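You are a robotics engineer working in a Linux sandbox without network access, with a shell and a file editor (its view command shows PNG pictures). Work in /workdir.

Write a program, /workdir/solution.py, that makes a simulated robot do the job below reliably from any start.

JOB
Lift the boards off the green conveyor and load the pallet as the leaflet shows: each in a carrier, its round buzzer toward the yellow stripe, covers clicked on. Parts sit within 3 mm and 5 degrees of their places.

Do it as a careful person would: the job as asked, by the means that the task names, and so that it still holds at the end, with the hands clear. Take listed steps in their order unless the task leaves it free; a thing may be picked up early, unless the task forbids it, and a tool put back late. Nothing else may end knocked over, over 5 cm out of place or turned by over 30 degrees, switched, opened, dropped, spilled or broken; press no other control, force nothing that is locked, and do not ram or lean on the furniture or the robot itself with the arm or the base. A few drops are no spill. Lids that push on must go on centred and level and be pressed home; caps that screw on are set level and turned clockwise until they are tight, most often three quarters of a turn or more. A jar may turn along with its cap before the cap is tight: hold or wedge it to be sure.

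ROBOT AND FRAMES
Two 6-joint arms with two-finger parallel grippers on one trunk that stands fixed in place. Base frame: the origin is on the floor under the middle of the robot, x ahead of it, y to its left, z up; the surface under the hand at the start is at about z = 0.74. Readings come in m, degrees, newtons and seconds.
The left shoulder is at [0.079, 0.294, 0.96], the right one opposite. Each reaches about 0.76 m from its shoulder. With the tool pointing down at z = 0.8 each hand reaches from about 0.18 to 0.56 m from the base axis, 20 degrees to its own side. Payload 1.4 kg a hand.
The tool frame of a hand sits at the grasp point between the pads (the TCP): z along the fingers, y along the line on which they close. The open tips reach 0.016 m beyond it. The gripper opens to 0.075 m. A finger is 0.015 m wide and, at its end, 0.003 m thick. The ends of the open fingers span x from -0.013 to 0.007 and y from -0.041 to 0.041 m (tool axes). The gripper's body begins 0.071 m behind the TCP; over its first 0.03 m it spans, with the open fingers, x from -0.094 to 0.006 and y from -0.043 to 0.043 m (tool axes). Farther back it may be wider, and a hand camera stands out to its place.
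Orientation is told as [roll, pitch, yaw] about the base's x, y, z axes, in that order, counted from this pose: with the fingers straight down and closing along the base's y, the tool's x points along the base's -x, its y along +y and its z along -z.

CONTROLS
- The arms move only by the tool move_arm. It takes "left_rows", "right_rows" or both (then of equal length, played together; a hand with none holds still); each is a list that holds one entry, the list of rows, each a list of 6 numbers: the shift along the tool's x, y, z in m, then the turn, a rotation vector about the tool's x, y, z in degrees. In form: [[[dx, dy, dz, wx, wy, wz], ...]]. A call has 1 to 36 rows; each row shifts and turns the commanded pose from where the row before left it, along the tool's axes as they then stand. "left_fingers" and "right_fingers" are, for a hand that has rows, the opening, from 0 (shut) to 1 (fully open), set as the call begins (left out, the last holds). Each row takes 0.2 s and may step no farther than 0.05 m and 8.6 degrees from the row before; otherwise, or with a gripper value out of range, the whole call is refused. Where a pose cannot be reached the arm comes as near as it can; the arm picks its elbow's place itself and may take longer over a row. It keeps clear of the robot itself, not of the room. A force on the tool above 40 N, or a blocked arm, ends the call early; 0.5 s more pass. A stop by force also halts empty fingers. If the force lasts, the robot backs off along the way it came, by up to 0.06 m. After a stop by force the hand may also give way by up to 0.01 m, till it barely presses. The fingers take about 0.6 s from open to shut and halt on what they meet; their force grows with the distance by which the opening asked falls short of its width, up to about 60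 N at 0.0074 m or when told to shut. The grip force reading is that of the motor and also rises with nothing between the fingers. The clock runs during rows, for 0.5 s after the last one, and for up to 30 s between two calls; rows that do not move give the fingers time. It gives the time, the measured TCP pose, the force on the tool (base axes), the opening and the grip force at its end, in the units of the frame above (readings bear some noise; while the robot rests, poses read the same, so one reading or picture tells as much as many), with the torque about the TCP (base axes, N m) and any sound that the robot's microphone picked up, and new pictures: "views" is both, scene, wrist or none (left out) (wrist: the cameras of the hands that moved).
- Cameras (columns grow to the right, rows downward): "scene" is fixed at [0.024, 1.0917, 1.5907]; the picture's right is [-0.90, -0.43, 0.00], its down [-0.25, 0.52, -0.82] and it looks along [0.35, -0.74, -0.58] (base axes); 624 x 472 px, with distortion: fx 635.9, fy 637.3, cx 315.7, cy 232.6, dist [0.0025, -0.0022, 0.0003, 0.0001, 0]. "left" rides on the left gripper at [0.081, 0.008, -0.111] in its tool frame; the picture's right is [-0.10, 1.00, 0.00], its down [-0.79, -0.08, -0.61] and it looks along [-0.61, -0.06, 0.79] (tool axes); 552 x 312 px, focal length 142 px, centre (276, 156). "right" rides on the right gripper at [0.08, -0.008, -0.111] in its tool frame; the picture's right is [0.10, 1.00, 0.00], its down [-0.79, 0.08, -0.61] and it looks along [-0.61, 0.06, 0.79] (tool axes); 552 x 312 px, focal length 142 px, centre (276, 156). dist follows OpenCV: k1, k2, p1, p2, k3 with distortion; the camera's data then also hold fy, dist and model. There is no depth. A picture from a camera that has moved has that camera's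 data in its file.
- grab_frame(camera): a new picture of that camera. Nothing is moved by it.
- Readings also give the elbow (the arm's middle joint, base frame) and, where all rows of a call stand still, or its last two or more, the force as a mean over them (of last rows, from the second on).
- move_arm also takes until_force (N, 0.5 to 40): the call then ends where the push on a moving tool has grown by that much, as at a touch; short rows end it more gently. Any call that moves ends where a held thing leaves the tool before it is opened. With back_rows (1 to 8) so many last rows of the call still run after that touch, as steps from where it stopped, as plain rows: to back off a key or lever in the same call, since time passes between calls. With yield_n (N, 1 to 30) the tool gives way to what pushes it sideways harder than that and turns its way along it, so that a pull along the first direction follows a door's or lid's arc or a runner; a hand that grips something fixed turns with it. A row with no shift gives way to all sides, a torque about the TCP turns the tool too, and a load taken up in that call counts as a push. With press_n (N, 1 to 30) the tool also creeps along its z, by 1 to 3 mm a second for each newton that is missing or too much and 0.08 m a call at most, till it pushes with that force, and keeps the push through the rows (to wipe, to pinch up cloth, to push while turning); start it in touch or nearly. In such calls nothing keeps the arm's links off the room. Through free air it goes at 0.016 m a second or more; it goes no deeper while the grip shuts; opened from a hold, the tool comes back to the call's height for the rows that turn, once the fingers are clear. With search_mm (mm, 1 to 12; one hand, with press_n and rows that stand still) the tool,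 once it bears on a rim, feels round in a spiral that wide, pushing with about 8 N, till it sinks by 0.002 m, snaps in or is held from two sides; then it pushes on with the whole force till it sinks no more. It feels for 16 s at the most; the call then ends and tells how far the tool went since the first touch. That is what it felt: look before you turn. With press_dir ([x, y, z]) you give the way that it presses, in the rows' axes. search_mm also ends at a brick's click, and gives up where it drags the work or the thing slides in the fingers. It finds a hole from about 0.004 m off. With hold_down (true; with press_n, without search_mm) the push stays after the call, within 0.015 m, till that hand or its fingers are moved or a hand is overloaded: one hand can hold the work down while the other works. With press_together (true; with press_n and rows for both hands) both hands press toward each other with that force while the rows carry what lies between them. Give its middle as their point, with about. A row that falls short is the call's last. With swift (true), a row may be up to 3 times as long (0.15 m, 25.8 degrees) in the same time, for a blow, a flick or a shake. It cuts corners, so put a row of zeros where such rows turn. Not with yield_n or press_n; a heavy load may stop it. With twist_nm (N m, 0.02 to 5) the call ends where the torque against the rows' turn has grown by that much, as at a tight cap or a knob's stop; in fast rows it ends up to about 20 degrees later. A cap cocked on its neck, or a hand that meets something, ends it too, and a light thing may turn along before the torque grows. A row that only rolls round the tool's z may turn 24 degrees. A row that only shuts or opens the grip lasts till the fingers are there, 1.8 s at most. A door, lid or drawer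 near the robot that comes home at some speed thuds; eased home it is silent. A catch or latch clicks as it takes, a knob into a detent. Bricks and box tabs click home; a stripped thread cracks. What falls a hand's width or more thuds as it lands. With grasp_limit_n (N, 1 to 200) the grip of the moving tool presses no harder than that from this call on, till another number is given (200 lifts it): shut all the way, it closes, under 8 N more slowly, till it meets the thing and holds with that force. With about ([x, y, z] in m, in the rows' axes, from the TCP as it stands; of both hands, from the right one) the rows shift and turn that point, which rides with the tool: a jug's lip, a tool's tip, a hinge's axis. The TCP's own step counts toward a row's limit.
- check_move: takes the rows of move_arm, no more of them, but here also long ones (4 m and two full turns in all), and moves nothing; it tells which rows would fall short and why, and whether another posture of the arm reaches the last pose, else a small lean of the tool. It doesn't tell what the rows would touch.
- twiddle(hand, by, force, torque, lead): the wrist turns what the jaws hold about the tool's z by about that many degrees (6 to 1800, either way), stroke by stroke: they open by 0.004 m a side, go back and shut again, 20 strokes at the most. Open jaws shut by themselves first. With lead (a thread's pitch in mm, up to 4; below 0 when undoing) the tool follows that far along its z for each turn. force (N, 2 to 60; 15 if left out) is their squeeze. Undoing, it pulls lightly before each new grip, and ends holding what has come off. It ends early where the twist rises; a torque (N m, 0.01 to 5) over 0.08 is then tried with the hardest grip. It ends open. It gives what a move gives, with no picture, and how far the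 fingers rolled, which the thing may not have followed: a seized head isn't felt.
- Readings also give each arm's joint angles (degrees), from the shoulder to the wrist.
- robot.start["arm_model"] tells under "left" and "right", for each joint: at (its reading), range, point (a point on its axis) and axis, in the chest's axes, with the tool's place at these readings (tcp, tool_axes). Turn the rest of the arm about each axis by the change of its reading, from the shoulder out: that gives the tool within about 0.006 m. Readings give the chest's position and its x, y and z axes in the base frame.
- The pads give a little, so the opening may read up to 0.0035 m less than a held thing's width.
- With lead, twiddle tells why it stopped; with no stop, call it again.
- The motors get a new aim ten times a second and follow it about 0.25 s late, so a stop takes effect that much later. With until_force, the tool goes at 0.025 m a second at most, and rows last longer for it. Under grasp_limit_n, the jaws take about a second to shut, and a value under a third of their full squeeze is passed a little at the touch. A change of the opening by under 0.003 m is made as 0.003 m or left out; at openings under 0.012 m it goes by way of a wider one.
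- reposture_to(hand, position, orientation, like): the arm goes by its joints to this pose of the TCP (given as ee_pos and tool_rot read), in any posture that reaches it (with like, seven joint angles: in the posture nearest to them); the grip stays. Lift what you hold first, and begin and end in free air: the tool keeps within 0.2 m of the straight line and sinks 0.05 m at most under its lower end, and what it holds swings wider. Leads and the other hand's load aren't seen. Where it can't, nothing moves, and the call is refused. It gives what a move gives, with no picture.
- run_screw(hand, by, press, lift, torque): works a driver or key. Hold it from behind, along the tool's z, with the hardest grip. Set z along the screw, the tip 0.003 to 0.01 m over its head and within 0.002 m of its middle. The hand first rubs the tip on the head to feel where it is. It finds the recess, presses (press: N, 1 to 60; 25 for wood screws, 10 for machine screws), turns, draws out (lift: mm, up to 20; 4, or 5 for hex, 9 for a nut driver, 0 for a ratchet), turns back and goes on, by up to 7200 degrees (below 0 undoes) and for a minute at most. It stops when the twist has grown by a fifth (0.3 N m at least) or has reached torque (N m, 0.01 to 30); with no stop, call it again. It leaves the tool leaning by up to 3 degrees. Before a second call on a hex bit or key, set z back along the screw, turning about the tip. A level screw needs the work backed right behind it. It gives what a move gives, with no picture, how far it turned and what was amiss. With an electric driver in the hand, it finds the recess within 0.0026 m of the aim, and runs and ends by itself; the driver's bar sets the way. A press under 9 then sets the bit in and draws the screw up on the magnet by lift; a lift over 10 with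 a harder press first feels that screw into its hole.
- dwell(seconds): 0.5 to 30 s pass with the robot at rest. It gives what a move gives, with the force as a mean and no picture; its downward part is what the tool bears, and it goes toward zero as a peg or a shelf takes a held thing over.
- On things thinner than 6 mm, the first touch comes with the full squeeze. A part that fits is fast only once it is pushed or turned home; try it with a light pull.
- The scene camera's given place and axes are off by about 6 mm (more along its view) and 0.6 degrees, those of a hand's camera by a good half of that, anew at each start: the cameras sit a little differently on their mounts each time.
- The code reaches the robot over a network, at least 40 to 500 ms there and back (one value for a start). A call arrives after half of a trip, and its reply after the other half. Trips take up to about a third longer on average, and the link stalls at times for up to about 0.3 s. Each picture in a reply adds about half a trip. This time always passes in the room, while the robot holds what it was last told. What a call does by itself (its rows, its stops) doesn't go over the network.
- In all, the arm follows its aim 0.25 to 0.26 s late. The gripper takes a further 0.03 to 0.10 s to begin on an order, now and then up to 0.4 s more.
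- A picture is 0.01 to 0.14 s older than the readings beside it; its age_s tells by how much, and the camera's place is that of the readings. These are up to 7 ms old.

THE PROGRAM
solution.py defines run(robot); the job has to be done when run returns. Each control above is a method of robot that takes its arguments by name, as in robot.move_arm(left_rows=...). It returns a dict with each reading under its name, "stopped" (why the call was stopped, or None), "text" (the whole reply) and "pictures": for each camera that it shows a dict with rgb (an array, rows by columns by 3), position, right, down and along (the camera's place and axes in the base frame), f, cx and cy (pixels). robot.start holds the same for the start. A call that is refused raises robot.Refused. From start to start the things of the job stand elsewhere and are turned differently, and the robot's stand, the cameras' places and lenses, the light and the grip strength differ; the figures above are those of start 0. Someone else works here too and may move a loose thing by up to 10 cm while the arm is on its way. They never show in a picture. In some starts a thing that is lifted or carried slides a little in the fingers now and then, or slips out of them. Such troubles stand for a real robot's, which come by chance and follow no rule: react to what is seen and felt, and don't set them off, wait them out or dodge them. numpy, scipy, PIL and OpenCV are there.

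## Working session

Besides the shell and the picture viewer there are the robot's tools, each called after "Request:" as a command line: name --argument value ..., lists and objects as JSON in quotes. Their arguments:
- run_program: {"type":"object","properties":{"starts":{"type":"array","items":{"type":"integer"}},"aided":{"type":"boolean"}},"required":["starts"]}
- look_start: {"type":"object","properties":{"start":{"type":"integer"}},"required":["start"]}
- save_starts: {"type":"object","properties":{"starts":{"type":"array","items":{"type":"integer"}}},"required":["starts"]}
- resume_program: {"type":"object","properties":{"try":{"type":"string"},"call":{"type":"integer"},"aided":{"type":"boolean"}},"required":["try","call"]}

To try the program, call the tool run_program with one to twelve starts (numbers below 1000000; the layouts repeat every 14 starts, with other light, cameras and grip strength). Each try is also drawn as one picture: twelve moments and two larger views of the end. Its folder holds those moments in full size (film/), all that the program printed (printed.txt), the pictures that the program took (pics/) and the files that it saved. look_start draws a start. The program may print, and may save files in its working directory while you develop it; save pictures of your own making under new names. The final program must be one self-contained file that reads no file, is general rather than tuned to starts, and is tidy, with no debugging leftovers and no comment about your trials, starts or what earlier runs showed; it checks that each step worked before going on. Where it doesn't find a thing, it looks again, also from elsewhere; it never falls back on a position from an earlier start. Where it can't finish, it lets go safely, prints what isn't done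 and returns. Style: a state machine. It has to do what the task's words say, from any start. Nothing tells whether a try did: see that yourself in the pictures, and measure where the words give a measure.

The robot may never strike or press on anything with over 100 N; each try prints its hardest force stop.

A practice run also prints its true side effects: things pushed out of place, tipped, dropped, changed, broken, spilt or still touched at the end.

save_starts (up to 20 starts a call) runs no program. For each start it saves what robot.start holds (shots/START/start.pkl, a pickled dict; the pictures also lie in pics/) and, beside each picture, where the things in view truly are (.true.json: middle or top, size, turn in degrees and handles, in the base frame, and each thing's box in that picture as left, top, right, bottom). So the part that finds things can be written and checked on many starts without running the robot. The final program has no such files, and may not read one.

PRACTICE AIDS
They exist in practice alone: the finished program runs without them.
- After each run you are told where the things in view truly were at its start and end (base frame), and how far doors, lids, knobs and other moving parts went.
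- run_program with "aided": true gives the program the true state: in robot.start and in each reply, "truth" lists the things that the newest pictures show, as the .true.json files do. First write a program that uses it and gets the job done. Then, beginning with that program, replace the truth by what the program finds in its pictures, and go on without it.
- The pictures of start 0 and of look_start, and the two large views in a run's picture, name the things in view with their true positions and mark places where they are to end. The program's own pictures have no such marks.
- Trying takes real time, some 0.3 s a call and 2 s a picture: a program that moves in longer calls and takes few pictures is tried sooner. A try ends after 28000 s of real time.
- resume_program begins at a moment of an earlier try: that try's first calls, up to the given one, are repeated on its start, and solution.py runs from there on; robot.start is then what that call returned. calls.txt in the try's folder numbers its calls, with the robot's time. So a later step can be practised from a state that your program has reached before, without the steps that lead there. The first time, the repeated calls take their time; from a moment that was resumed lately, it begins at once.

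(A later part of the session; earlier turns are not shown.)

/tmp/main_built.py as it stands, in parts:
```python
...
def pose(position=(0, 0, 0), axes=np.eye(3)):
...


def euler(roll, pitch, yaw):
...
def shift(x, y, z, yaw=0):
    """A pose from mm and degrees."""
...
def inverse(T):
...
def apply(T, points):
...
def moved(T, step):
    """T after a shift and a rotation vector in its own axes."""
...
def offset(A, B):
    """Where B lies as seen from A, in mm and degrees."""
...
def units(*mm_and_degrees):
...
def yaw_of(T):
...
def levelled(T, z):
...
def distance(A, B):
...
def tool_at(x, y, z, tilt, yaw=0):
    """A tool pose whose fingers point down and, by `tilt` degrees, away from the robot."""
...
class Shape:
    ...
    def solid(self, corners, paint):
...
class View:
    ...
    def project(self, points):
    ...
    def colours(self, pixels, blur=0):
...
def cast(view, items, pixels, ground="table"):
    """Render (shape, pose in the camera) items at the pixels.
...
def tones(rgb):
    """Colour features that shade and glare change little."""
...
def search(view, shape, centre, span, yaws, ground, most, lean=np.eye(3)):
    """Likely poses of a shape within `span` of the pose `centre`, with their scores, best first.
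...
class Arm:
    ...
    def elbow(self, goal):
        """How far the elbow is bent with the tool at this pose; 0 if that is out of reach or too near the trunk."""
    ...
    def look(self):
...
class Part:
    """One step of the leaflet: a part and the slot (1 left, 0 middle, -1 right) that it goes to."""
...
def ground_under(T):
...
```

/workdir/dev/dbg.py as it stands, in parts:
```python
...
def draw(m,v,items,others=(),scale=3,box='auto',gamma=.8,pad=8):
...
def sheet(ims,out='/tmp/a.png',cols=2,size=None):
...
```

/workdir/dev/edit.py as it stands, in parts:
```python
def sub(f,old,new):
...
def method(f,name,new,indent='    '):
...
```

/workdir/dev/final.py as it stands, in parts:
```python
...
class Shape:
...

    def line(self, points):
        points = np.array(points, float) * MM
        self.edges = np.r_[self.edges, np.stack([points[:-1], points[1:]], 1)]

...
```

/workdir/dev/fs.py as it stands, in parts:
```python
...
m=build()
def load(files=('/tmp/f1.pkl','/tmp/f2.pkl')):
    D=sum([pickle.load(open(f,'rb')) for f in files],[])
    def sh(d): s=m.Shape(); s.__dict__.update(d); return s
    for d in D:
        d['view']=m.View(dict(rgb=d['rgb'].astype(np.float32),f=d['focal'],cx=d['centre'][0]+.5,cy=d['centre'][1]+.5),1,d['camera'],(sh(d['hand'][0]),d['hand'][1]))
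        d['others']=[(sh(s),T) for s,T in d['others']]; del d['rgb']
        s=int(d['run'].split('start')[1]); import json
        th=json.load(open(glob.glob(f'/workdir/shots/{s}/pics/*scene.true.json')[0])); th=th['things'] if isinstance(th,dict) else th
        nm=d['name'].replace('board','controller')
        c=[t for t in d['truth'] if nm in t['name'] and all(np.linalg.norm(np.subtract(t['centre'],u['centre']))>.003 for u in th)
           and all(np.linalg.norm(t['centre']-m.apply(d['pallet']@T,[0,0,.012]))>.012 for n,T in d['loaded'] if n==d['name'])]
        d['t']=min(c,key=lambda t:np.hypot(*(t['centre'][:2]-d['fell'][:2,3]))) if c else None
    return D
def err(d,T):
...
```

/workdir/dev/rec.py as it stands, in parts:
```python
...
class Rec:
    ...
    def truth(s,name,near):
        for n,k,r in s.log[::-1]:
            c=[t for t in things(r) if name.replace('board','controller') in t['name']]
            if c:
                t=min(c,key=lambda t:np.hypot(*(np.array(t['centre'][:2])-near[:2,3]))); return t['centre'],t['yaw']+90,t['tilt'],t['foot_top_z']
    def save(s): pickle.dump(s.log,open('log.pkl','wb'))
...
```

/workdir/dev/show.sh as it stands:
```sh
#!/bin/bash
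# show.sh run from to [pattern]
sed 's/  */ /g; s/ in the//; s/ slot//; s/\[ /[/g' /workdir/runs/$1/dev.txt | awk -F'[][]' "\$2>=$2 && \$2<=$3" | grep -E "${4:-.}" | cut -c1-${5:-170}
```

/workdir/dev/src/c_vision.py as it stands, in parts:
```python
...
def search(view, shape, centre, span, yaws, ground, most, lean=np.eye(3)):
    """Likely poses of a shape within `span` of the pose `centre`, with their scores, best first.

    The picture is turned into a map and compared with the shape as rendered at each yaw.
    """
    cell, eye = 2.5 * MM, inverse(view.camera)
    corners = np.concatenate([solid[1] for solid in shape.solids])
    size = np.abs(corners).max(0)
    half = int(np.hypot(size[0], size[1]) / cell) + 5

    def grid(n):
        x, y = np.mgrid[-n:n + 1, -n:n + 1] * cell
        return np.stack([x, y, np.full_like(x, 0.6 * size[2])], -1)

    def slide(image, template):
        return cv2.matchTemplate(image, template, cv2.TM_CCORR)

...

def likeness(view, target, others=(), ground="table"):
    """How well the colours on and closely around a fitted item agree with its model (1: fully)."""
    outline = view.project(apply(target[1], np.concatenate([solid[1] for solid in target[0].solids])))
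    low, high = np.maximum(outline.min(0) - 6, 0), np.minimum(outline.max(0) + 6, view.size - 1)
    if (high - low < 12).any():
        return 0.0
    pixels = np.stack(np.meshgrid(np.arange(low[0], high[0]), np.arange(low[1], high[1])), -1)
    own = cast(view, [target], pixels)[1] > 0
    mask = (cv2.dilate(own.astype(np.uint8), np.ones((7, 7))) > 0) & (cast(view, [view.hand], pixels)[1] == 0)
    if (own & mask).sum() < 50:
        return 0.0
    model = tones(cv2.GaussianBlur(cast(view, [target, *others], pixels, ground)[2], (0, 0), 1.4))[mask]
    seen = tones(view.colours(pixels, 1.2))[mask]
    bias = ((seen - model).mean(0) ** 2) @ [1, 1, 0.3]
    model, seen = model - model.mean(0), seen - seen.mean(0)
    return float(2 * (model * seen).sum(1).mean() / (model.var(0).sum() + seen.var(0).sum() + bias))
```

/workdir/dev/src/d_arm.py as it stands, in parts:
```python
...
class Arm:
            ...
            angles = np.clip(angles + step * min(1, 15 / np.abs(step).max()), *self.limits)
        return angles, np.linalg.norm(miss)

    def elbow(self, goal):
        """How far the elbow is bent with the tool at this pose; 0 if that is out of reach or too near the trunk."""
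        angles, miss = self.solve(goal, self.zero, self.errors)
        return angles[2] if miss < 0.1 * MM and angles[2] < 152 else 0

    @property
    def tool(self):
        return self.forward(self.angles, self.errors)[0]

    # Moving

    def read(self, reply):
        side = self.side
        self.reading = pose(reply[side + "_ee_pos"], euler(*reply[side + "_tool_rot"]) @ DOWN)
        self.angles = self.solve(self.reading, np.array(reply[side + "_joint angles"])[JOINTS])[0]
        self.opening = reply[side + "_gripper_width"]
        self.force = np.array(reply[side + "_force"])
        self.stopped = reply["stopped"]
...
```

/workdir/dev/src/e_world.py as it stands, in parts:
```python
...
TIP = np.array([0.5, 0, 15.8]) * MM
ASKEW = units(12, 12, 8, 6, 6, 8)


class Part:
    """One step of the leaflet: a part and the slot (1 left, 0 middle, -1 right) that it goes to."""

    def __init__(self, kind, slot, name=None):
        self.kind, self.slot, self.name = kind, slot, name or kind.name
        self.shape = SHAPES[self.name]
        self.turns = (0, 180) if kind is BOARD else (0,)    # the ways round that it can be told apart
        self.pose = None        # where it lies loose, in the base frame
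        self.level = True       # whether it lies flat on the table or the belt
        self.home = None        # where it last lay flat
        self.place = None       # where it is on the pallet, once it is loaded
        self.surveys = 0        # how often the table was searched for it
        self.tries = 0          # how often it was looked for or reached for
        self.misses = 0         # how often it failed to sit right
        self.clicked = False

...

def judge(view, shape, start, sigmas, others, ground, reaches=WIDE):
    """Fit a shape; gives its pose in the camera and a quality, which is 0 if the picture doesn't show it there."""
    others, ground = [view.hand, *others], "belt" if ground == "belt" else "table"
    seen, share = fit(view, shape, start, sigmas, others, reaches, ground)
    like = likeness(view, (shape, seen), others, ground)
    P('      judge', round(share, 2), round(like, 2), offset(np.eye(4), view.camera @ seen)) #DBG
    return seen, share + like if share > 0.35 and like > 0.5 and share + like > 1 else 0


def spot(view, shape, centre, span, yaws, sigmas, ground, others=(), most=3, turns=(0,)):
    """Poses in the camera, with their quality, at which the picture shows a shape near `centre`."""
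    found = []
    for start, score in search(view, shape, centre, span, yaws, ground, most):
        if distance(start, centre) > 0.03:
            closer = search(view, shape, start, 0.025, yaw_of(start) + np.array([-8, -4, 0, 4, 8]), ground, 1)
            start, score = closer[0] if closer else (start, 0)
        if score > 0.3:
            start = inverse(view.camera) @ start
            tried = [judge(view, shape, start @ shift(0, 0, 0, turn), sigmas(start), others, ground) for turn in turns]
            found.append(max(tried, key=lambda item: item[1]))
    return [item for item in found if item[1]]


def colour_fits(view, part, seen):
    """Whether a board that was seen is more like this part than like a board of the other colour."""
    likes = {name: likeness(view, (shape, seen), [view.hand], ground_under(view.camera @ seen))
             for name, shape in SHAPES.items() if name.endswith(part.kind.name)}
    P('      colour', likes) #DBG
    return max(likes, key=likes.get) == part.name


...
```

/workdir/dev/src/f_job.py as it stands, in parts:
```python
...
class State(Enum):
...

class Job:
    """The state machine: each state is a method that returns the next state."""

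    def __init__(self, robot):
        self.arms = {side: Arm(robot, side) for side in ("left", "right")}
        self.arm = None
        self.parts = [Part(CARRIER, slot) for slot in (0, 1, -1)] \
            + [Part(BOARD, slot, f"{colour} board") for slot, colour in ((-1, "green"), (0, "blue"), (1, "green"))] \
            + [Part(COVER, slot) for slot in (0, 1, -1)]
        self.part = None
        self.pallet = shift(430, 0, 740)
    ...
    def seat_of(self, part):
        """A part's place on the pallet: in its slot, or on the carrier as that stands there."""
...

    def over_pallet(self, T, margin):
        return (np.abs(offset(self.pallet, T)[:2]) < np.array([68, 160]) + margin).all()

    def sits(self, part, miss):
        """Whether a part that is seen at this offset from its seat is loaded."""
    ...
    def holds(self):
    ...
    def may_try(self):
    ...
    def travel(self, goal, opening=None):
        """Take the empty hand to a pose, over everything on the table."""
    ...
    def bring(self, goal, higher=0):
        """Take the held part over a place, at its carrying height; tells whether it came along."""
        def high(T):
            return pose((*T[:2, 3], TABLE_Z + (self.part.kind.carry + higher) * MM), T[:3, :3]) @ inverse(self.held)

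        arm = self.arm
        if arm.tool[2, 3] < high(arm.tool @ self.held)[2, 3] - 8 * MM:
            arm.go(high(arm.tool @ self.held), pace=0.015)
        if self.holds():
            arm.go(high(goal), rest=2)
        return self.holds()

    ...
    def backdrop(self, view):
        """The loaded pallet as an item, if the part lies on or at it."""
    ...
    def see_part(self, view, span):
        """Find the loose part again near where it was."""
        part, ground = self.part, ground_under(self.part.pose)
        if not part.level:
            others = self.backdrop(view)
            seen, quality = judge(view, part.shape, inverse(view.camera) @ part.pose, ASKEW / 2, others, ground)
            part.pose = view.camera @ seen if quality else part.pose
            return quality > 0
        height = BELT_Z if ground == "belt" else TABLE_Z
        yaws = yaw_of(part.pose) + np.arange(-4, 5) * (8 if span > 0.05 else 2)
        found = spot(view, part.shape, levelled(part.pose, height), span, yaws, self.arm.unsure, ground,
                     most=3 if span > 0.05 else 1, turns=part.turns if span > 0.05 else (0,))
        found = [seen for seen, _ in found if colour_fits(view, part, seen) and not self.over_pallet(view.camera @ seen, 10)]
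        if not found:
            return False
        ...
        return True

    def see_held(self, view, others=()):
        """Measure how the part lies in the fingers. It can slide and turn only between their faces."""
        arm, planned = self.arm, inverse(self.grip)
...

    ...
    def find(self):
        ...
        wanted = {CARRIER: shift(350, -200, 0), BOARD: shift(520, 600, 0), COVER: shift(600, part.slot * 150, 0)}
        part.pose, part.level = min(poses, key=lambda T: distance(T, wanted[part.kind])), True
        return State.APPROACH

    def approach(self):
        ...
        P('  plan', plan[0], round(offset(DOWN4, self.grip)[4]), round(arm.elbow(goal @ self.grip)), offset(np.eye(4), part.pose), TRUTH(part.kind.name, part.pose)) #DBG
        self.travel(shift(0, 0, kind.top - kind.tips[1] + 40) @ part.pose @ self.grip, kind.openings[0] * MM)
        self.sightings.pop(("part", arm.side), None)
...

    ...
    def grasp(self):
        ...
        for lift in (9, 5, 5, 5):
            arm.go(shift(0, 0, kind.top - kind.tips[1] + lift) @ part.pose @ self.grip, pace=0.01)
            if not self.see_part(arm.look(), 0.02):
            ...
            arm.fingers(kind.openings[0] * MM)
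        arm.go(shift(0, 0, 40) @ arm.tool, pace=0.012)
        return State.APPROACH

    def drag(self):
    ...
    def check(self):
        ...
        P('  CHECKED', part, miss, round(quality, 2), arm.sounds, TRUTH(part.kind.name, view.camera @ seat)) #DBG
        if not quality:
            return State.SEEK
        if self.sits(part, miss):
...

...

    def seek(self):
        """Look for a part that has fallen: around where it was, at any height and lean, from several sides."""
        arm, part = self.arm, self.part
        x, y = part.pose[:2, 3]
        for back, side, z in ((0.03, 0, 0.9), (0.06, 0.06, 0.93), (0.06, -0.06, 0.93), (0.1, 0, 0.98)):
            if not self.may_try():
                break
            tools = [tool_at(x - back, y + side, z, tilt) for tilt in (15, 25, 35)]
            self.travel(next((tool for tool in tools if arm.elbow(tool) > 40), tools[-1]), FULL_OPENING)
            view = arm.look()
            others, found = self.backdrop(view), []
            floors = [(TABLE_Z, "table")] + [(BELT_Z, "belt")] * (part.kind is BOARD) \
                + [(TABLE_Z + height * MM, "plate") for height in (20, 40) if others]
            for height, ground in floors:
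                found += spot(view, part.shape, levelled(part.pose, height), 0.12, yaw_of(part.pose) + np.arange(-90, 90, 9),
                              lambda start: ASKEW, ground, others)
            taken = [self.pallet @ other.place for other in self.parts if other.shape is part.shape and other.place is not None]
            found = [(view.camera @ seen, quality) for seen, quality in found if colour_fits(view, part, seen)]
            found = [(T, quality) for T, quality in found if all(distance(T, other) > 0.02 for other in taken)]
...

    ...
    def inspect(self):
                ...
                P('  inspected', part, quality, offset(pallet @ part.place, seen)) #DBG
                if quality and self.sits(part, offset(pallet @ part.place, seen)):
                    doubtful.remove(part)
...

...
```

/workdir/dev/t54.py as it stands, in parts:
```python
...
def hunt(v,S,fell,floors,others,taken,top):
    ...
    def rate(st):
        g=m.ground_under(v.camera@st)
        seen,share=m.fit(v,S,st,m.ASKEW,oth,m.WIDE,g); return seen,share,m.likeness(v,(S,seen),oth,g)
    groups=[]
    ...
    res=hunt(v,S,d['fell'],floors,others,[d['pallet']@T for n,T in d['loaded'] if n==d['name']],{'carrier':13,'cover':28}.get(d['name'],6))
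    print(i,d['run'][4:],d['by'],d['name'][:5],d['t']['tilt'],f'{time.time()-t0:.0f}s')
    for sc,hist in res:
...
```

```bash
cd /workdir/dev; python3 - <<'E'
from edit import *
method('c','likeness','''
def likeness(view, target, others=(), ground="table"):
    """How well the colours on and closely around a fitted item agree with its model (1: fully; 0 if it is hidden)."""
    outline = view.project(apply(target[1], target[0].corners))
    low, high = np.maximum(outline.min(0) - 6, 0), np.minimum(outline.max(0) + 6, view.size - 1)
    if (high - low < 12).any():
        return 0.0
    pixels = np.stack(np.meshgrid(np.arange(low[0], high[0]), np.arange(low[1], high[1])), -1)
    free = cast(view, [view.hand], pixels)[1] == 0
    own, whole = (cast(view, items, pixels, ground) for items in ([target], [target, *others]))
    shown = (own[1] > 0) & (own[1] == whole[1]) | (own[1] >= VEILED) & (whole[1] >= VEILED)
    if (shown & free).sum() < max(50, 0.6 * ((own[1] > 0) & free).sum()):
        return 0.0
    mask = (cv2.dilate(shown.astype(np.uint8), np.ones((7, 7))) > 0) & free
    model = tones(cv2.GaussianBlur(whole[2], (0, 0), 1.4))[mask]
    seen = tones(view.colours(pixels, 1.2))[mask]
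    bias = ((seen - model).mean(0) ** 2) @ [1, 1, 0.3]
    model, seen = model - model.mean(0), seen - seen.mean(0)
    return float(2 * (model * seen).sum(1).mean() / (model.var(0).sum() + seen.var(0).sum() + bias))
''','')
sub('c','''    corners = np.concatenate([solid[1] for solid in shape.solids])
    size = np.abs(corners).max(0)
''','''    size = np.abs(shape.corners).max(0)
''')
sub('b','''    def line(self, points):''','''    @property
    def corners(self):
        return np.concatenate([solid[1] for solid in self.solids])

    def line(self, points):''')
sub('e','''def colour_fits(''','''def hunt(view, part, others, known):
    """Poses in the camera, with their quality, at which a part may have come to rest, at any height and lean.

    `known` are the poses of its like that lie elsewhere.
    """
    shape, eye, top = part.shape, inverse(view.camera), shift(0, 0, 0.7 * part.kind.top)

    def apart(A, B):
        """How far apart two poses are across the line of sight."""
        a, b = ((eye @ T @ top)[:3, 3] for T in (A, B))
        return np.linalg.norm(np.cross(a, b)) / np.linalg.norm(a)

    def rate(start):
        return judge(view, shape, start, ASKEW, others, ground_under(view.camera @ start))

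    starts, yaws = [], yaw_of(part.pose) + np.arange(-90, 90, 10)
    for height in (0, 20, 40, 60) if part.kind is BOARD else (0, 20, 40):
        ground = "belt" if height > 50 else "plate" if height and others else "table"
        for level, _ in search(view, shape, levelled(part.pose, TABLE_Z + height * MM), 0.12, yaws, ground, 4):
            if all(apart(level, T) > 0.025 for T in known):
                for lean in LEANS:
                    starts += search(view, shape, level, 0.025, yaw_of(level) + np.arange(-24, 25, 8), ground, 1, lean)
    starts = [T for T, _ in sorted(starts, key=lambda item: 2 * distance(item[0], part.pose) - item[1])]
    found, random = [], np.random.default_rng(0)
    while starts and len(found) < 2:
        tried = [rate(eye @ T) for T in [T for T in starts if apart(T, starts[0]) < 0.03][:14]]
        starts = [T for T in starts if apart(T, starts[0]) >= 0.03]
        for i in range(24):
            tried.sort(key=lambda item: -item[1])
            T = moved(tried[min(i % 3, len(tried) - 1)][0] @ top, random.normal(0, units(0, 0, 0, 9, 9, 5)))
            T[:3, 3] *= random.normal(1, 0.05)
            tried.append(rate(T @ inverse(top)))
        found.append(max(tried, key=lambda item: item[1]))
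    return [(seen, quality) for seen, quality in found
            if quality > GOOD and all(apart(view.camera @ seen, T) > 0.02 for T in known)]


def colour_fits(''')
sub('e','''ASKEW = units(12, 12, 8, 6, 6, 8)
''','''ASKEW = units(12, 12, 8, 6, 6, 8)
LEANS = [euler(roll, pitch, 0) for roll, pitch in [(0, 0), *18 * np.array(CORNERS)]] \\
    + [euler(*angle * np.array(axis)) for angle in (-26, -12, 12, 26) for axis in ((1, 0, 0), (0, 1, 0))]
GOOD = 1.0
''')
method('e','judge','''
def judge(view, shape, start, sigmas, others, ground, reaches=WIDE):
    """Fit a shape; gives its pose in the camera and a quality, which is over GOOD if the picture shows it there."""
    others, ground = [view.hand, *others], "belt" if ground == "belt" else "table"
    seen, share = fit(view, shape, start, sigmas, others, reaches, ground)
    like = likeness(view, (shape, seen), others, ground)
    P('      judge', round(share, 2), round(like, 2), offset(np.eye(4), view.camera @ seen)) #DBG
    return seen, share + like if share > 0.35 and like > 0.5 else min(share + like, GOOD)
''','')
sub('e','return [item for item in found if item[1]]','return [item for item in found if item[1] > GOOD]')
E
cat > t55.py <<'E'
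from fs import *
import sys,time,types
m.P=lambda *a:None
D=load(); part=int(sys.argv[1]); cnt={}
for i,d in enumerate(D):
    k=d['run'],d['drop']
    if not d['t'] or d['t']['tilt']>60 or (d['t']['tilt']<8 and d['by']!='seek'): continue
    if d['by']!='seek' and i not in (11,26,30,47,54,60,68,71,73,90,100,109): continue
    cnt[k]=cnt.get(k,0)+1
    if cnt[k]>3 or list(cnt).index(k)%2!=part: continue
    t0=time.time(); v=d['view']; kind={'carrier':m.CARRIER,'cover':m.COVER}.get(d['name'],m.BOARD)
    p=m.Part(kind,0,d['name']); p.pose=d['fell']
    known=[d['pallet']@T for n,T in d['loaded'] if n==d['name']]
    if len(sys.argv)>2: known+=[m.pose((*t['centre'][:2],t['foot_top_z'][0])) for t in d['truth'] if d['name'].replace('board','controller') in t['name'] and t is not d['t'] and t['tilt']<2]
    res=m.hunt(v,p,d['others'],known)
    res.sort(key=lambda r:3*m.distance(v.camera@r[0],p.pose)-r[1])
    print(i,d['run'][4:],d['by'],d['name'][:5],d['t']['tilt'],f'{time.time()-t0:.0f}s',' | '.join(f"{q:.2f} {np.array(err(d,v.camera@s)).round()} low {m.apply(v.camera@s,p.shape.corners)[:,2].min()*1e3-740:.0f}" for s,q in res),flush=True)
E
export OMP_NUM_THREADS=1 OPENBLAS_NUM_THREADS=1; (timeout 560 python3 t55.py 0 > /tmp/o0.txt 2>&1 &  timeout 560 python3 t55.py 1 > /tmp/o1.txt 2>&1; wait); cat /tmp/o0.txt /tmp/o1.txt
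```

```text
0 start0 seek carri 0 4s 1.75 [3. 1. 1.] low -3
7 start0 seek cover 7 14s 1.82 [ 5. -1. -1.] low 0 | 1.84 [139.  -6.  -2.] low -1
17 start10 seek carri 0 9s 1.71 [3. 1. 0.] low 1 | 1.64 [162.   1. -59.] low -1
25 start10 seek cover 28 14s 1.72 [110. -27.  -8.] low -2 | 1.27 [3. 0. 0.] low -1
26 start10 see_part cover 28 11s 1.54 [ 7.  1. -3.] low 0 | 1.66 [101. -27.  -8.] low -0
33 start11 seek carri 9 7s 1.63 [ 4. -2. -0.] low 17
43 start11 seek green 6 10s 1.26 [ 4.  1. -1.] low 36
53 start11 seek cover 28 14s 1.38 [1. 0. 7.] low 2 | 1.64 [177. -27. -17.] low -8
54 start11 see_part cover 28 16s 1.82 [ 3. -1.  7.] low 1 | 1.75 [179. -27. -12.] low -4
55 start11 seek cover 28 15s 1.68 [ 4. -2.  7.] low 1 | 1.67 [179. -27. -12.] low -6
64 start13 seek carri 0 6s 1.64 [ 5.  1. -1.] low 21
70 start3 seek carri 8 7s 1.48 [14. 12. -1.] low -19 | 1.28 [ 34.   2. -89.] low -24
71 start3 see_part carri 8 7s 1.38 [20. 15. -1.] low -24 | 1.19 [80. 14. 89.] low -72
73 start3 see_part carri 9 7s 1.31 [ 3.  0. -0.] low -1 | 1.32 [86. 11. 88.] low -73
83 start3 seek carri 9 8s 1.70 [ 2. -1.  0.] low 13 | 1.04 [42. 15. 82.] low -11
93 start7 seek carri 8 7s 1.65 [ 6. -1.  2.] low 14
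105 start7 seek green 22 6s 1.10 [11.  4. -0.] low 24
106 start7 seek green 22 8s 1.18 [ 1.  0. -1.] low 17
107 start7 seek green 22 8s 1.13 [ 9.  1. -0.] low 23
122 start5 seek carri 0 6s 1.52 [ 8.  2. -1.] low 20
4 start0 seek green 0 10s 1.40 [6. 1. 0.] low 37
10 start0 seek cover 26 14s 1.63 [4. 1. 0.] low 11 | 1.37 [ 94. -13.  60.] low -15
11 start0 see_part cover 26 15s 1.63 [ 3. -1. -0.] low 10 | 1.32 [ 99. -15.  62.] low -26
20 start10 seek green 3 12s 1.43 [ 4.  2. -1.] low 38
29 start10 seek cover 13 12s 1.52 [ 46.  21. -36.] low -1 | 1.25 [36.  6.  1.] low -43
30 start10 see_part cover 13 11s 1.23 [ 46.  12. -38.] low -6 | 1.30 [193.  18. -46.] low -46
38 start11 seek carri 8 7s 1.69 [ 4. -0. -0.] low 14
46 start11 seek green 26 11s 1.32 [ 3. -1. -2.] low 33
47 start11 seek green 26 12s 1.34 [ 8.  1. -2.] low 26
59 start1 seek carri 14 8s 1.56 [5. 0. 1.] low -3 | 1.20 [ 81.  18. -81.] low -91
60 start1 see_part carri 14 9s 1.49 [ 6. -1.  1.] low -2
61 start1 seek carri 14 8s 1.69 [ 4. -0.  1.] low -2
67 start13 seek cover 26 14s 1.51 [ 4. -1. -3.] low 1 | 1.62 [143. -23.  25.] low -7
68 start13 see_part cover 26 8s 1.68 [135. -25.  23.] low -2 | 1.64 [188. -25.  28.] low -3
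77 start3 seek carri 9 8s 1.70 [ 2. -1.  1.] low 14
89 start3 seek green 18 13s 1.29 [ 2. -3.  0.] low 62
90 start3 see_part green 18 12s 1.31 [ 2. -0.  1.] low 57
99 start7 seek carri 13 6s 1.64 [ 2. -1. -1.] low 12 | 1.26 [38.  2. 88.] low 18
100 start7 see_part carri 13 6s 1.70 [ 1.  0. -1.] low 12
112 start7 seek blue  1 11s 1.24 [ 5.  2. -1.] low -3
```

```bash
cd /workdir; dev/show.sh 024_start10 340 500 'sought|plan|above|down|opening|CHECKED|reply|[A-Z]{4}|judge' 170 | grep -v '^\[342\] judge' | head -120
```

```text
[340] SEEK cover left
[342] sought [448.61 52.47 741.81 1.8 -0.68 9.1 ] [22.77 -92.29 -30.69 1.25 -0.69 -0.16] ([0.427, 0.038, 0.79], 10.0, 0, [0.772, 0.808])
[342] APPROACH cover left
[343] plan left -8 90 [448.61 52.47 741.81 1.8 -0.68 9.1 ] ([0.427, 0.038, 0.79], 10.0, 0, [0.772, 0.808])
[345] judge 0.89 0.88 [416.84 36.54 740.08 0.1 -0.12 9. ]
[345] judge 0.78 0.81 [448.43 47.59 741.63 2.24 -0.93 8.51]
[345] GRASP cover left
[347] judge 0.69 0.81 [447.51 45.43 741.49 2.59 -0.89 8.08]
[347] above [-4.75 10.49 43. 0.4 1.34 -0.47]
[349] judge 0.71 0.82 [447.22 45. 741.7 2.78 -0.84 8.11]
[349] above [-4.69 10.56 42.65 0.14 1.23 -0.52]
[351] judge 0.71 0.82 [447.5 44.39 741.91 2.85 -0.98 8.46]
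[351] above [-4.51 11. 42.75 0.6 0.78 -0.96]
[353] judge 0.63 0.81 [447.95 43.1 742.15 3.32 -1.21 8.51]
[353] above [-4.35 12.25 42.65 0.47 0.59 -0.91]
[354] down [-4.07 11.29 42.21 0.81 0.53 -0.76]
[355] APPROACH cover left
[355] plan left -10 94 [447.95 43.1 742.15 3.32 -1.21 8.51] ([0.427, 0.036, 0.79], 10.0, 0, [0.772, 0.808])
[357] judge 0.58 0.78 [450.06 43.63 743.17 3.33 -1.49 8.37]
[357] GRASP cover left
[359] judge 0.56 0.77 [451.63 43.05 743.79 3.33 -1.28 8.51]
[359] above [5.74 -3.74 26.49 -1.3 -1.55 -0.44]
[361] judge 0.61 0.81 [452.16 41.04 743.83 3.79 -1.19 9.9 ]
[361] above [5.45 -0.65 26.29 -1.65 -0.83 -0.11]
[362] down [3.54 -2.37 25.78 -1.11 -1.16 -0.06]
[363] APPROACH cover left
[363] plan left -12 97 [452.16 41.04 743.83 3.79 -1.19 9.9 ] ([0.427, 0.036, 0.79], 10.0, 0, [0.772, 0.808])
[365] judge 0.58 0.8 [450.81 41.62 743.25 4.11 -1.41 10.22]
[365] GRASP cover left
[367] judge 0.55 0.8 [452.1 40.3 743.61 4.32 -1.12 9.66]
[367] above [4.57 1.39 26.84 -0.46 -1.49 0.72]
[368] down [5.07 0.7 26.33 -0.41 -1.32 -0.87]
[369] APPROACH cover left
[369] plan left -12 97 [452.1 40.3 743.61 4.32 -1.12 9.66] ([0.427, 0.036, 0.79], 10.0, 0, [0.772, 0.808])
[371] judge 0.59 0.8 [453.16 42.25 744.11 4.31 -0.82 9.78]
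[371] GRASP cover left
[373] judge 0.57 0.8 [454.43 42.22 744.41 4.51 -0.62 9.61]
[373] above [-2.7 0.28 27.06 -0.75 -0.27 -0.05]
[374] down [-2.13 0.08 25.3 -0.44 0.22 -1.06]
[375] APPROACH cover left
[375] plan left -14 99 [454.43 42.22 744.41 4.51 -0.62 9.61] ([0.427, 0.036, 0.79], 10.0, 0, [0.772, 0.808])
[377] judge 0.5 0.79 [450.88 42.8 742.88 4.15 -0.5 10.19]
[377] GRASP cover left
[379] judge 0.52 0.79 [450.86 42.96 742.85 4.17 -0.51 9.82]
[379] above [7.04 -5.83 27.2 -1.68 -1.13 0.76]
[381] judge 0.57 0.79 [451.5 43.29 743.03 4.39 -0.32 9.51]
[381] above [6.48 -5.7 27.37 -1.9 -1.47 0.53]
[383] judge 0.67 0.8 [453.78 44.65 743.88 4.86 -0.1 9.39]
[383] above [3.93 -5.56 26.98 -2.24 -1.61 0.62]
[385] judge 0.6 0.8 [454.09 44.52 744.01 4.84 -0.05 9.56]
[385] above [4.17 -5.51 27.26 -1.52 -0.88 0.07]
[386] down [4.79 -5.85 26.28 -1.79 -1.2 -0.54]
[387] APPROACH cover left
[387] plan left -14 99 [454.09 44.52 744.01 4.84 -0.05 9.56] ([0.427, 0.036, 0.79], 10.0, 0, [0.772, 0.808])
[389] judge 0.58 0.78 [453.49 44.67 743.17 4.67 -0.09 10.08]
[389] GRASP cover left
[391] judge 0.52 0.78 [455.53 43.56 743.93 4.57 -0.14 9.77]
[391] above [-4.13 8.3 27.71 0.54 -0.1 0.31]
[393] judge 0.55 0.78 [454.85 42.62 743.02 4.33 -0.25 9.25]
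[393] above [-2.86 8.35 27.94 1.43 1.32 -0.47]
[395] judge 0.72 0.78 [453.47 46.33 743.59 3.89 -0.07 7.89]
[395] above [-4.08 2.61 28.04 1.32 0.6 0.62]
[396] down [-1.48 4.91 26.33 0.11 0.39 -0.59]
[397] APPROACH cover left
[397] plan left -12 97 [453.47 46.33 743.59 3.89 -0.07 7.89] ([0.427, 0.036, 0.79], 10.0, 0, [0.772, 0.808])
[399] judge 0.77 0.79 [452.5 47.37 743.97 3.79 -0.49 8.06]
[399] GRASP cover left
[401] judge 0.79 0.79 [452.27 45.09 744.02 3.84 -0.81 8.05]
[401] above [-6.36 8.43 27.22 0.58 1.17 -0.15]
[403] judge 0.74 0.79 [451.87 44.65 744.25 3.72 -0.91 7.81]
[403] above [-5.72 8.5 26.39 1.68 1.44 -0.13]
[405] judge 0.76 0.79 [450.82 44.61 744.25 3.59 -1.07 7.78]
[405] above [-5.35 8.53 26.14 1.58 1.47 -0.11]
[407] judge 0.76 0.78 [449.49 44.15 743.94 3.42 -1.21 7.75]
[407] above [-4.08 8.34 26.51 1.44 1.3 -0.08]
[408] down [-4.35 9.02 24.33 1.2 0.99 -0.02]
[409] APPROACH cover left
[409] plan left -10 95 [449.49 44.15 743.94 3.42 -1.21 7.75] ([0.427, 0.036, 0.79], 10.0, 0, [0.772, 0.808])
[411] judge 0.73 0.79 [451. 46.88 745.55 3.12 -1.24 7.79]
[411] GRASP cover left
[413] judge 0.7 0.79 [452.04 44.73 745.76 3.3 -1.18 7.66]
[413] above [-11.83 5.53 25.27 0.07 1.42 -0.67]
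[415] judge 0.68 0.78 [451.16 45.15 745.89 3.25 -1.3 8.09]
[415] above [-10.71 5.05 24.41 1.22 2.57 -1.14]
[417] judge 0.68 0.78 [451.94 45.03 746.4 3.14 -1.27 8.12]
[417] above [-11.17 5.16 24.53 0.3 1.57 -0.42]
[419] judge 0.71 0.78 [451.33 45.11 746.65 3.07 -1.31 8.01]
[419] above [-10.86 5.06 23.62 1.09 2.24 -0.28]
[420] down [-10.93 6.21 22.55 0.66 2.31 -0.58]
[421] APPROACH cover left
[421] plan left -10 94 [451.33 45.11 746.65 3.07 -1.31 8.01] ([0.427, 0.037, 0.79], 10.0, 0, [0.772, 0.808])
[423] judge 0.72 0.78 [416.5 34.21 741.56 -0.01 -0.28 8.32]
[423] judge 0.86 0.79 [437.43 47.37 751.7 8.83 0.62 7.62]
[423] GRASP cover left
[425] judge 0.86 0.79 [432.97 52.65 753.01 9.4 1.13 7.65]
[425] above [33.15 -15.74 22.18 -2.37 -6.48 2.93]
[427] judge 0.84 0.76 [429.34 51.53 753.59 10.5 1.2 7.86]
[427] above [24.77 -7.41 21.53 -3.67 -4.57 2.52]
[429] judge 0.89 0.75 [426.15 50.29 753.08 10.75 0.94 7.54]
[429] above [25.38 -6.96 21.28 -2.61 -3.58 2.37]
[431] judge 0.79 0.76 [424.09 49.4 751.71 9.68 0.93 7.83]
[431] above [19.56 -4.67 23.51 -1.11 -3.97 1.38]
[432] down [20.16 -6.94 20.17 -1.7 -4.56 -0.63]
[433] APPROACH cover left
[433] plan left -12 97 [424.09 49.4 751.71 9.68 0.93 7.83] ([0.425, 0.037, 0.79], 10.0, 0, [0.772, 0.808])
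[435] judge 0.63 0.74 [428.17 48.59 753.72 11.78 1.54 8.34]
[435] GRASP cover left
[437] judge 0.77 0.75 [429.24 48.15 753.01 11.43 1.57 7.84]
[437] above [1.66 1.65 21.15 0.52 -0.7 0.97]
[438] down [5.54 1.37 19.95 -0.98 -1.21 -0.82]
[439] APPROACH cover left
[439] plan left -16 101 [429.24 48.15 753.01 11.43 1.57 7.84] ([0.425, 0.036, 0.79], 10.0, 0, [0.772, 0.808])
[441] judge 0.7 0.73 [427.95 47.61 752.44 10.9 1.48 8.25]
[441] GRASP cover left
[443] judge 0.41 0.73 [430.33 48.35 752.85 10.81 1.52 8.49]
[443] above [8.55 -9.89 23.13 -2.98 -2.73 0.21]
[445] judge 0.56 0.73 [428.05 48.51 752.54 10.74 1.18 9.61]
[445] above [10.37 -7.73 22.58 -1.56 -1.52 -1.03]
[447] judge 0.67 0.73 [426.74 52.48 754.16 10.89 1.24 8.64]
[447] above [8.21 -6.29 22.16 -1.95 -1.86 2.11]
```

```bash
cd /workdir/dev; python3 - <<'E'
from edit import *
method('e','hunt','''
def apart(view, part, A, B):
    """How far apart the tops of two parts of a kind are, across the line of sight."""
    a, b = (apply(inverse(view.camera) @ T, [0, 0, 0.7 * part.kind.top * MM]) for T in (A, B))
    return np.linalg.norm(np.cross(a, b)) / np.linalg.norm(a)


def hunt(view, part, others, known):
    """Poses, with their quality, at which a part may have come to rest near its last place, at any height and lean.

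    `known` are the poses of others like it.
    """
    shape, top = part.shape, shift(0, 0, 0.7 * part.kind.top)

    def rate(start):
        seen, quality = judge(view, shape, start, ASKEW, others, ground_under(view.camera @ start))
        sunk = TABLE_Z - apply(view.camera @ seen, shape.corners)[:, 2].min()
        return seen, quality - 0.04 * max(sunk / MM - 6, 0)

    starts, yaws = [], yaw_of(part.pose) + np.arange(-90, 90, 10)
    for height in (0, 20, 40, 60) if part.kind is BOARD else (0, 20, 40):
        ground = "belt" if height > 50 else "plate" if height and others else "table"
        for level, _ in search(view, shape, levelled(part.pose, TABLE_Z + height * MM), 0.12, yaws, ground, 4):
            if all(apart(view, part, level, T) > 0.025 for T in known):
                for lean in LEANS:
                    starts += search(view, shape, level, 0.025, yaw_of(level) + np.arange(-24, 25, 8), ground, 1, lean)
    starts = [T for T, _ in sorted(starts, key=lambda item: 2 * distance(item[0], part.pose) - item[1])]
    found, random = [], np.random.default_rng(0)
    while starts and len(found) < 2:
        tried = [rate(inverse(view.camera) @ T) for T in [T for T in starts if apart(view, part, T, starts[0]) < 0.03][:14]]
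        starts = [T for T in starts if apart(view, part, T, starts[0]) >= 0.03]
        for i in range(30):
            # Hop about the best fits: another lean, and nearer or farther along the line of sight.
            tried.sort(key=lambda item: -item[1])
            T = moved(tried[min(i % 3, len(tried) - 1)][0] @ top, random.normal(0, units(0, 0, 0, 9, 9, 5)))
            T[:3, 3] *= random.normal(1, 0.05)
            tried.append(rate(T @ inverse(top)))
        found.append(max(tried, key=lambda item: item[1]))
    found = [(view.camera @ seen, quality) for seen, quality in found if quality > GOOD and colour_fits(view, part, seen)]
    return [(T, quality) for T, quality in found if all(apart(view, part, T, other) > 0.02 for other in known)]
''','')
sub('e','''        self.surveys = 0        # how often the table was searched for it
''','''        self.neighbours = []    # where others like it lay when it was found
        self.surveys = 0        # how often the table was searched for it
        self.hunts = 0          # how often it was sought near its last place
''')
sub('f','''    def over_pallet(self''','''    def known(self):
        """Where the others that look like the present part are."""
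        return self.part.neighbours + [self.pallet @ other.place for other in self.parts
                                       if other.shape is self.part.shape and other.place is not None]

    def over_pallet(self''')
sub('f','''            others = self.backdrop(view)
            seen, quality = judge(view, part.shape, inverse(view.camera) @ part.pose, ASKEW / 2, others, ground)
            part.pose = view.camera @ seen if quality else part.pose
            return quality > 0
''','''            others = self.backdrop(view)
            seen, quality = judge(view, part.shape, inverse(view.camera) @ part.pose, ASKEW / 2, others, ground)
            if quality > GOOD and all(apart(view, part, view.camera @ seen, T) > 0.02 for T in self.known()):
                part.pose = view.camera @ seen
                return True
            return span > 0.05 and self.see_fallen(view, others)
''')
sub('f','''    def see_held(self''','''    def see_fallen(self, view, others):
        """Find the part near where it was, however it lies."""
        part = self.part
        found = hunt(view, part, others, self.known())
        if found:
            part.pose, part.level = max(found, key=lambda item: item[1] - 5 * distance(item[0], part.pose))[0], False
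            P('  sought', offset(np.eye(4), part.pose), [round(q, 2) for _, q in found], TRUTH(part.kind.name, part.pose)) #DBG
        return bool(found)

    def see_held(self''')
method('f','seek','''
    def seek(self):
        """Look for a part that has fallen or isn't where it should be, each time from another side."""
        arm, part = self.arm, self.part
        x, y = part.pose[:2, 3]
        for _ in VIEWPOINTS:
            if not self.may_try():
                break
            back, side, z = VIEWPOINTS[part.hunts % len(VIEWPOINTS)]
            part.hunts += 1
            tools = [tool_at(x - back, y + side, z, tilt) for tilt in (15, 25, 35)]
            self.travel(next((tool for tool in tools if arm.elbow(tool) > 40), tools[-1]), FULL_OPENING)
            view = arm.look()
            if self.see_fallen(view, self.backdrop(view)):
                seated = np.abs(offset(self.pallet @ self.seat_of(part), part.pose)).max() < 4
                return State.CHECK if seated and (part.clicked or part.kind is not COVER) else State.APPROACH
        return State.FIND
''')
sub('f','''

class Job:''','''# Where a lost part is looked for from: how far back from its last place, how far aside, and how high.
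VIEWPOINTS = [(0.03, 0, 0.9), (0.05, 0.06, 0.92), (0.05, -0.06, 0.92), (0.09, 0, 0.97)]


class Job:''')
sub('f','''        part.pose, part.level = min(poses, key=lambda T: distance(T, wanted[part.kind])), True
''','''        part.pose, *part.neighbours = sorted(poses, key=lambda T: distance(T, wanted[part.kind]))
        part.level = True
''')
sub('f','self.travel(shift(0, 0, kind.top - kind.tips[1] + 40) @ part.pose @ self.grip,','self.travel(part.pose @ shift(0, 0, kind.top - kind.tips[1] + 40) @ self.grip,')
sub('f','arm.go(shift(0, 0, kind.top - kind.tips[1] + lift) @ part.pose @ self.grip, pace=0.01)','arm.go(part.pose @ shift(0, 0, kind.top - kind.tips[1] + lift) @ self.grip, pace=0.01)')
sub('f','''        arm.go(shift(0, 0, 40) @ arm.tool, pace=0.012)
        return State.APPROACH
''','''        arm.go(shift(0, 0, 40) @ arm.tool, pace=0.012)
        return State.APPROACH if part.level or part.tries % 2 else State.SEEK
''')
sub('f','''            arm.go(high(arm.tool @ self.held), pace=0.015)
''','''            arm.go(high(arm.tool @ self.held), pace=0.015)
        if self.holds() and (arm.tool @ self.held)[2, 2] < np.cos(10 * DEG):
            arm.go(high(levelled(arm.tool @ self.held, 0)))
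''')
sub('f','''        if not quality:
            return State.SEEK''','''        if quality <= GOOD:
            return State.SEEK''')
sub('f','if quality and self.sits(','if quality > GOOD and self.sits(')
E
grep -n 'quality' src/f_job.py; sed -i 's/res=m.hunt(v,p,d\[.others.\],known)/res=[(m.inverse(v.camera)@T,q) for T,q in m.hunt(v,p,d["others"],known)]/; s/key=lambda r:3\*/key=lambda r:5*/' t55.py
export OMP_NUM_THREADS=1 OPENBLAS_NUM_THREADS=1; (timeout 560 python3 t55.py 0 k > /tmp/o0.txt 2>&1 &  timeout 560 python3 t55.py 1 k > /tmp/o1.txt 2>&1; wait); cat /tmp/o0.txt /tmp/o1.txt
```

```text
221:            seen, quality = judge(view, part.shape, inverse(view.camera) @ part.pose, ASKEW / 2, others, ground)
222:            if quality > GOOD and all(apart(view, part, view.camera @ seen, T) > 0.02 for T in self.known()):
499:        seen, quality = judge(view, part.shape, seat, units(3, 3, 3, 3, 3, 2), [pallet], "table", WIDE[2:])
501:        P('  CHECKED', part, miss, round(quality, 2), arm.sounds, TRUTH(part.kind.name, view.camera @ seat)) #DBG
502:        if quality <= GOOD:
568:                seen, quality = judge(view, part.shape, pallet @ part.place, units(3, 3, 3, 3, 3, 2),
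570:                P('  inspected', part, quality, offset(pallet @ part.place, seen)) #DBG
571:                if quality > GOOD and self.sits(part, offset(pallet @ part.place, seen)):
0 start0 seek carri 0 4s 1.75 [3. 1. 1.] low -3
7 start0 seek cover 7 11s 1.82 [ 5. -1. -1.] low 0
17 start10 seek carri 0 8s 1.71 [3. 1. 0.] low 1 | 1.27 [137.   9. -13.] low 17
25 start10 seek cover 28 11s 1.27 [3. 0. 0.] low -1
26 start10 see_part cover 28 7s 1.54 [ 7.  1. -3.] low 0
33 start11 seek carri 9 8s 1.63 [ 4. -2. -0.] low 17
43 start11 seek green 6 9s 1.26 [ 4.  1. -1.] low 36
53 start11 seek cover 28 12s 1.19 [ 71. -17. -14.] low 16
54 start11 see_part cover 28 13s 1.82 [ 3. -1.  7.] low 1 | 1.20 [54. 17. 82.] low 6
55 start11 seek cover 28 15s 1.68 [ 4. -2.  7.] low 1 | 1.27 [61. 16.  6.] low 5
64 start13 seek carri 0 7s 1.64 [ 5.  1. -1.] low 21 | 1.64 [ 5.  1. -1.] low 21
70 start3 seek carri 8 7s 1.38 [ 6.  0. -2.] low 2 | 1.36 [5. 3. 1.] low -6
71 start3 see_part carri 8 7s 1.37 [ 2.  1. -0.] low -2
73 start3 see_part carri 9 8s 1.31 [ 3.  0. -0.] low -1 | 1.16 [ 22.   1. -87.] low -4
83 start3 seek carri 9 9s 1.70 [ 2. -1.  0.] low 13 | 1.06 [44.  2. 90.] low 2
93 start7 seek carri 8 8s 1.65 [ 6. -1.  2.] low 14
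105 start7 seek green 22 7s 1.10 [11.  4. -0.] low 24
106 start7 seek green 22 10s 1.18 [ 1.  0. -1.] low 17
107 start7 seek green 22 9s 1.13 [ 9.  1. -0.] low 23
122 start5 seek carri 0 8s 1.51 [ 8.  2. -1.] low 22 | 1.10 [146.  43.  19.] low -4
4 start0 seek green 0 9s 1.40 [6. 1. 0.] low 37
10 start0 seek cover 26 14s 1.63 [5. 4. 1.] low 7 | 1.39 [ 94. -24.  62.] low 16
11 start0 see_part cover 26 15s 1.63 [ 3. -1. -0.] low 9 | 1.29 [ 84. -10.  61.] low 8
20 start10 seek green 3 11s 1.43 [ 4.  2. -1.] low 38
29 start10 seek cover 13 12s 1.52 [ 46.  21. -36.] low -1
30 start10 see_part cover 13 10s 1.23 [ 46.  12. -38.] low -6 | 1.17 [102.  16. -32.] low 14
38 start11 seek carri 8 7s 1.69 [ 4. -0. -0.] low 14 | 1.03 [ 39.   8. -86.] low -4
46 start11 seek green 26 11s 1.33 [ 3. -1. -2.] low 33
47 start11 seek green 26 12s 1.34 [ 8.  1. -2.] low 26
59 start1 seek carri 14 9s 1.56 [5. 0. 1.] low -3
60 start1 see_part carri 14 9s 1.49 [ 6. -1.  1.] low -2
61 start1 seek carri 14 9s 1.69 [ 4. -0.  1.] low -2
67 start13 seek cover 26 12s 1.51 [ 4. -1. -3.] low 1
68 start13 see_part cover 26 6s 1.36 [ 62. -18. -62.] low -7
77 start3 seek carri 9 9s 1.70 [ 2. -1.  1.] low 14 | 1.14 [44.  1. 87.] low 3
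89 start3 seek green 18 14s 1.29 [ 2. -3.  0.] low 62
90 start3 see_part green 18 13s 1.31 [ 2. -0.  1.] low 57
99 start7 seek carri 13 7s 1.64 [ 2. -1. -1.] low 12
100 start7 see_part carri 13 7s 1.71 [ 1.  0. -1.] low 11 | 1.07 [16. 14. -1.] low 11
112 start7 seek blue  1 12s 1.24 [ 5.  2. -1.] low -3
```

```bash
cd /workdir/dev; cat > /tmp/q2.py <<'E'
import sys; sys.path.insert(0,'/workdir/dev')
from fs import *
m.P=lambda *a:None
D=load(); ims=[]
for i in (53,55,10,29,68,54):
    d=D[i]; v=d['view']; p=m.Part(m.COVER,0); p.pose=d['fell']
    known=[d['pallet']@T for n,T in d['loaded'] if n==d['name']]
    known+=[m.pose((*t['centre'][:2],t['foot_top_z'][0])) for t in d['truth'] if 'cover' in t['name'] and t is not d['t'] and t['tilt']<2]
    print(i,[T[:3,3] for T in known],d['fell'][:3,3])
    res=m.hunt(v,p,d['others'],known)
    im=draw(m,v,[(p.shape,m.inverse(v.camera)@T) for T,q in res],box=(130,50,430,290),scale=2).copy(); cv2.putText(im,f'{i} '+' '.join(f'{q:.2f}' for T,q in res),(5,20),0,.7,(255,255,0),2); ims.append(im)
sheet(ims,cols=3)
E
python3 /tmp/q2.py
```

```text
53 [array([0.6 , 0.13, 0.74]), array([ 0.59, -0.12,  0.74])] [0.46 0.02 0.82]
55 [array([0.6 , 0.13, 0.74]), array([ 0.59, -0.12,  0.74])] [0.46 0.02 0.82]
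10 [array([ 0.45, -0.02,  0.77]), array([0.46, 0.09, 0.77]), array([0.46, 0.08, 0.77]), array([ 0.45, -0.02,  0.77])] [ 0.47 -0.13  0.82]
29 [array([0.43, 0.04, 0.77]), array([0.43, 0.04, 0.77])] [0.51 0.01 0.82]
68 [array([0.61, 0.15, 0.74]), array([ 0.6 , -0.08,  0.74])] [0.51 0.02 0.83]
54 [array([0.6 , 0.13, 0.74]), array([ 0.59, -0.12,  0.74])] [0.46 0.02 0.82]
```

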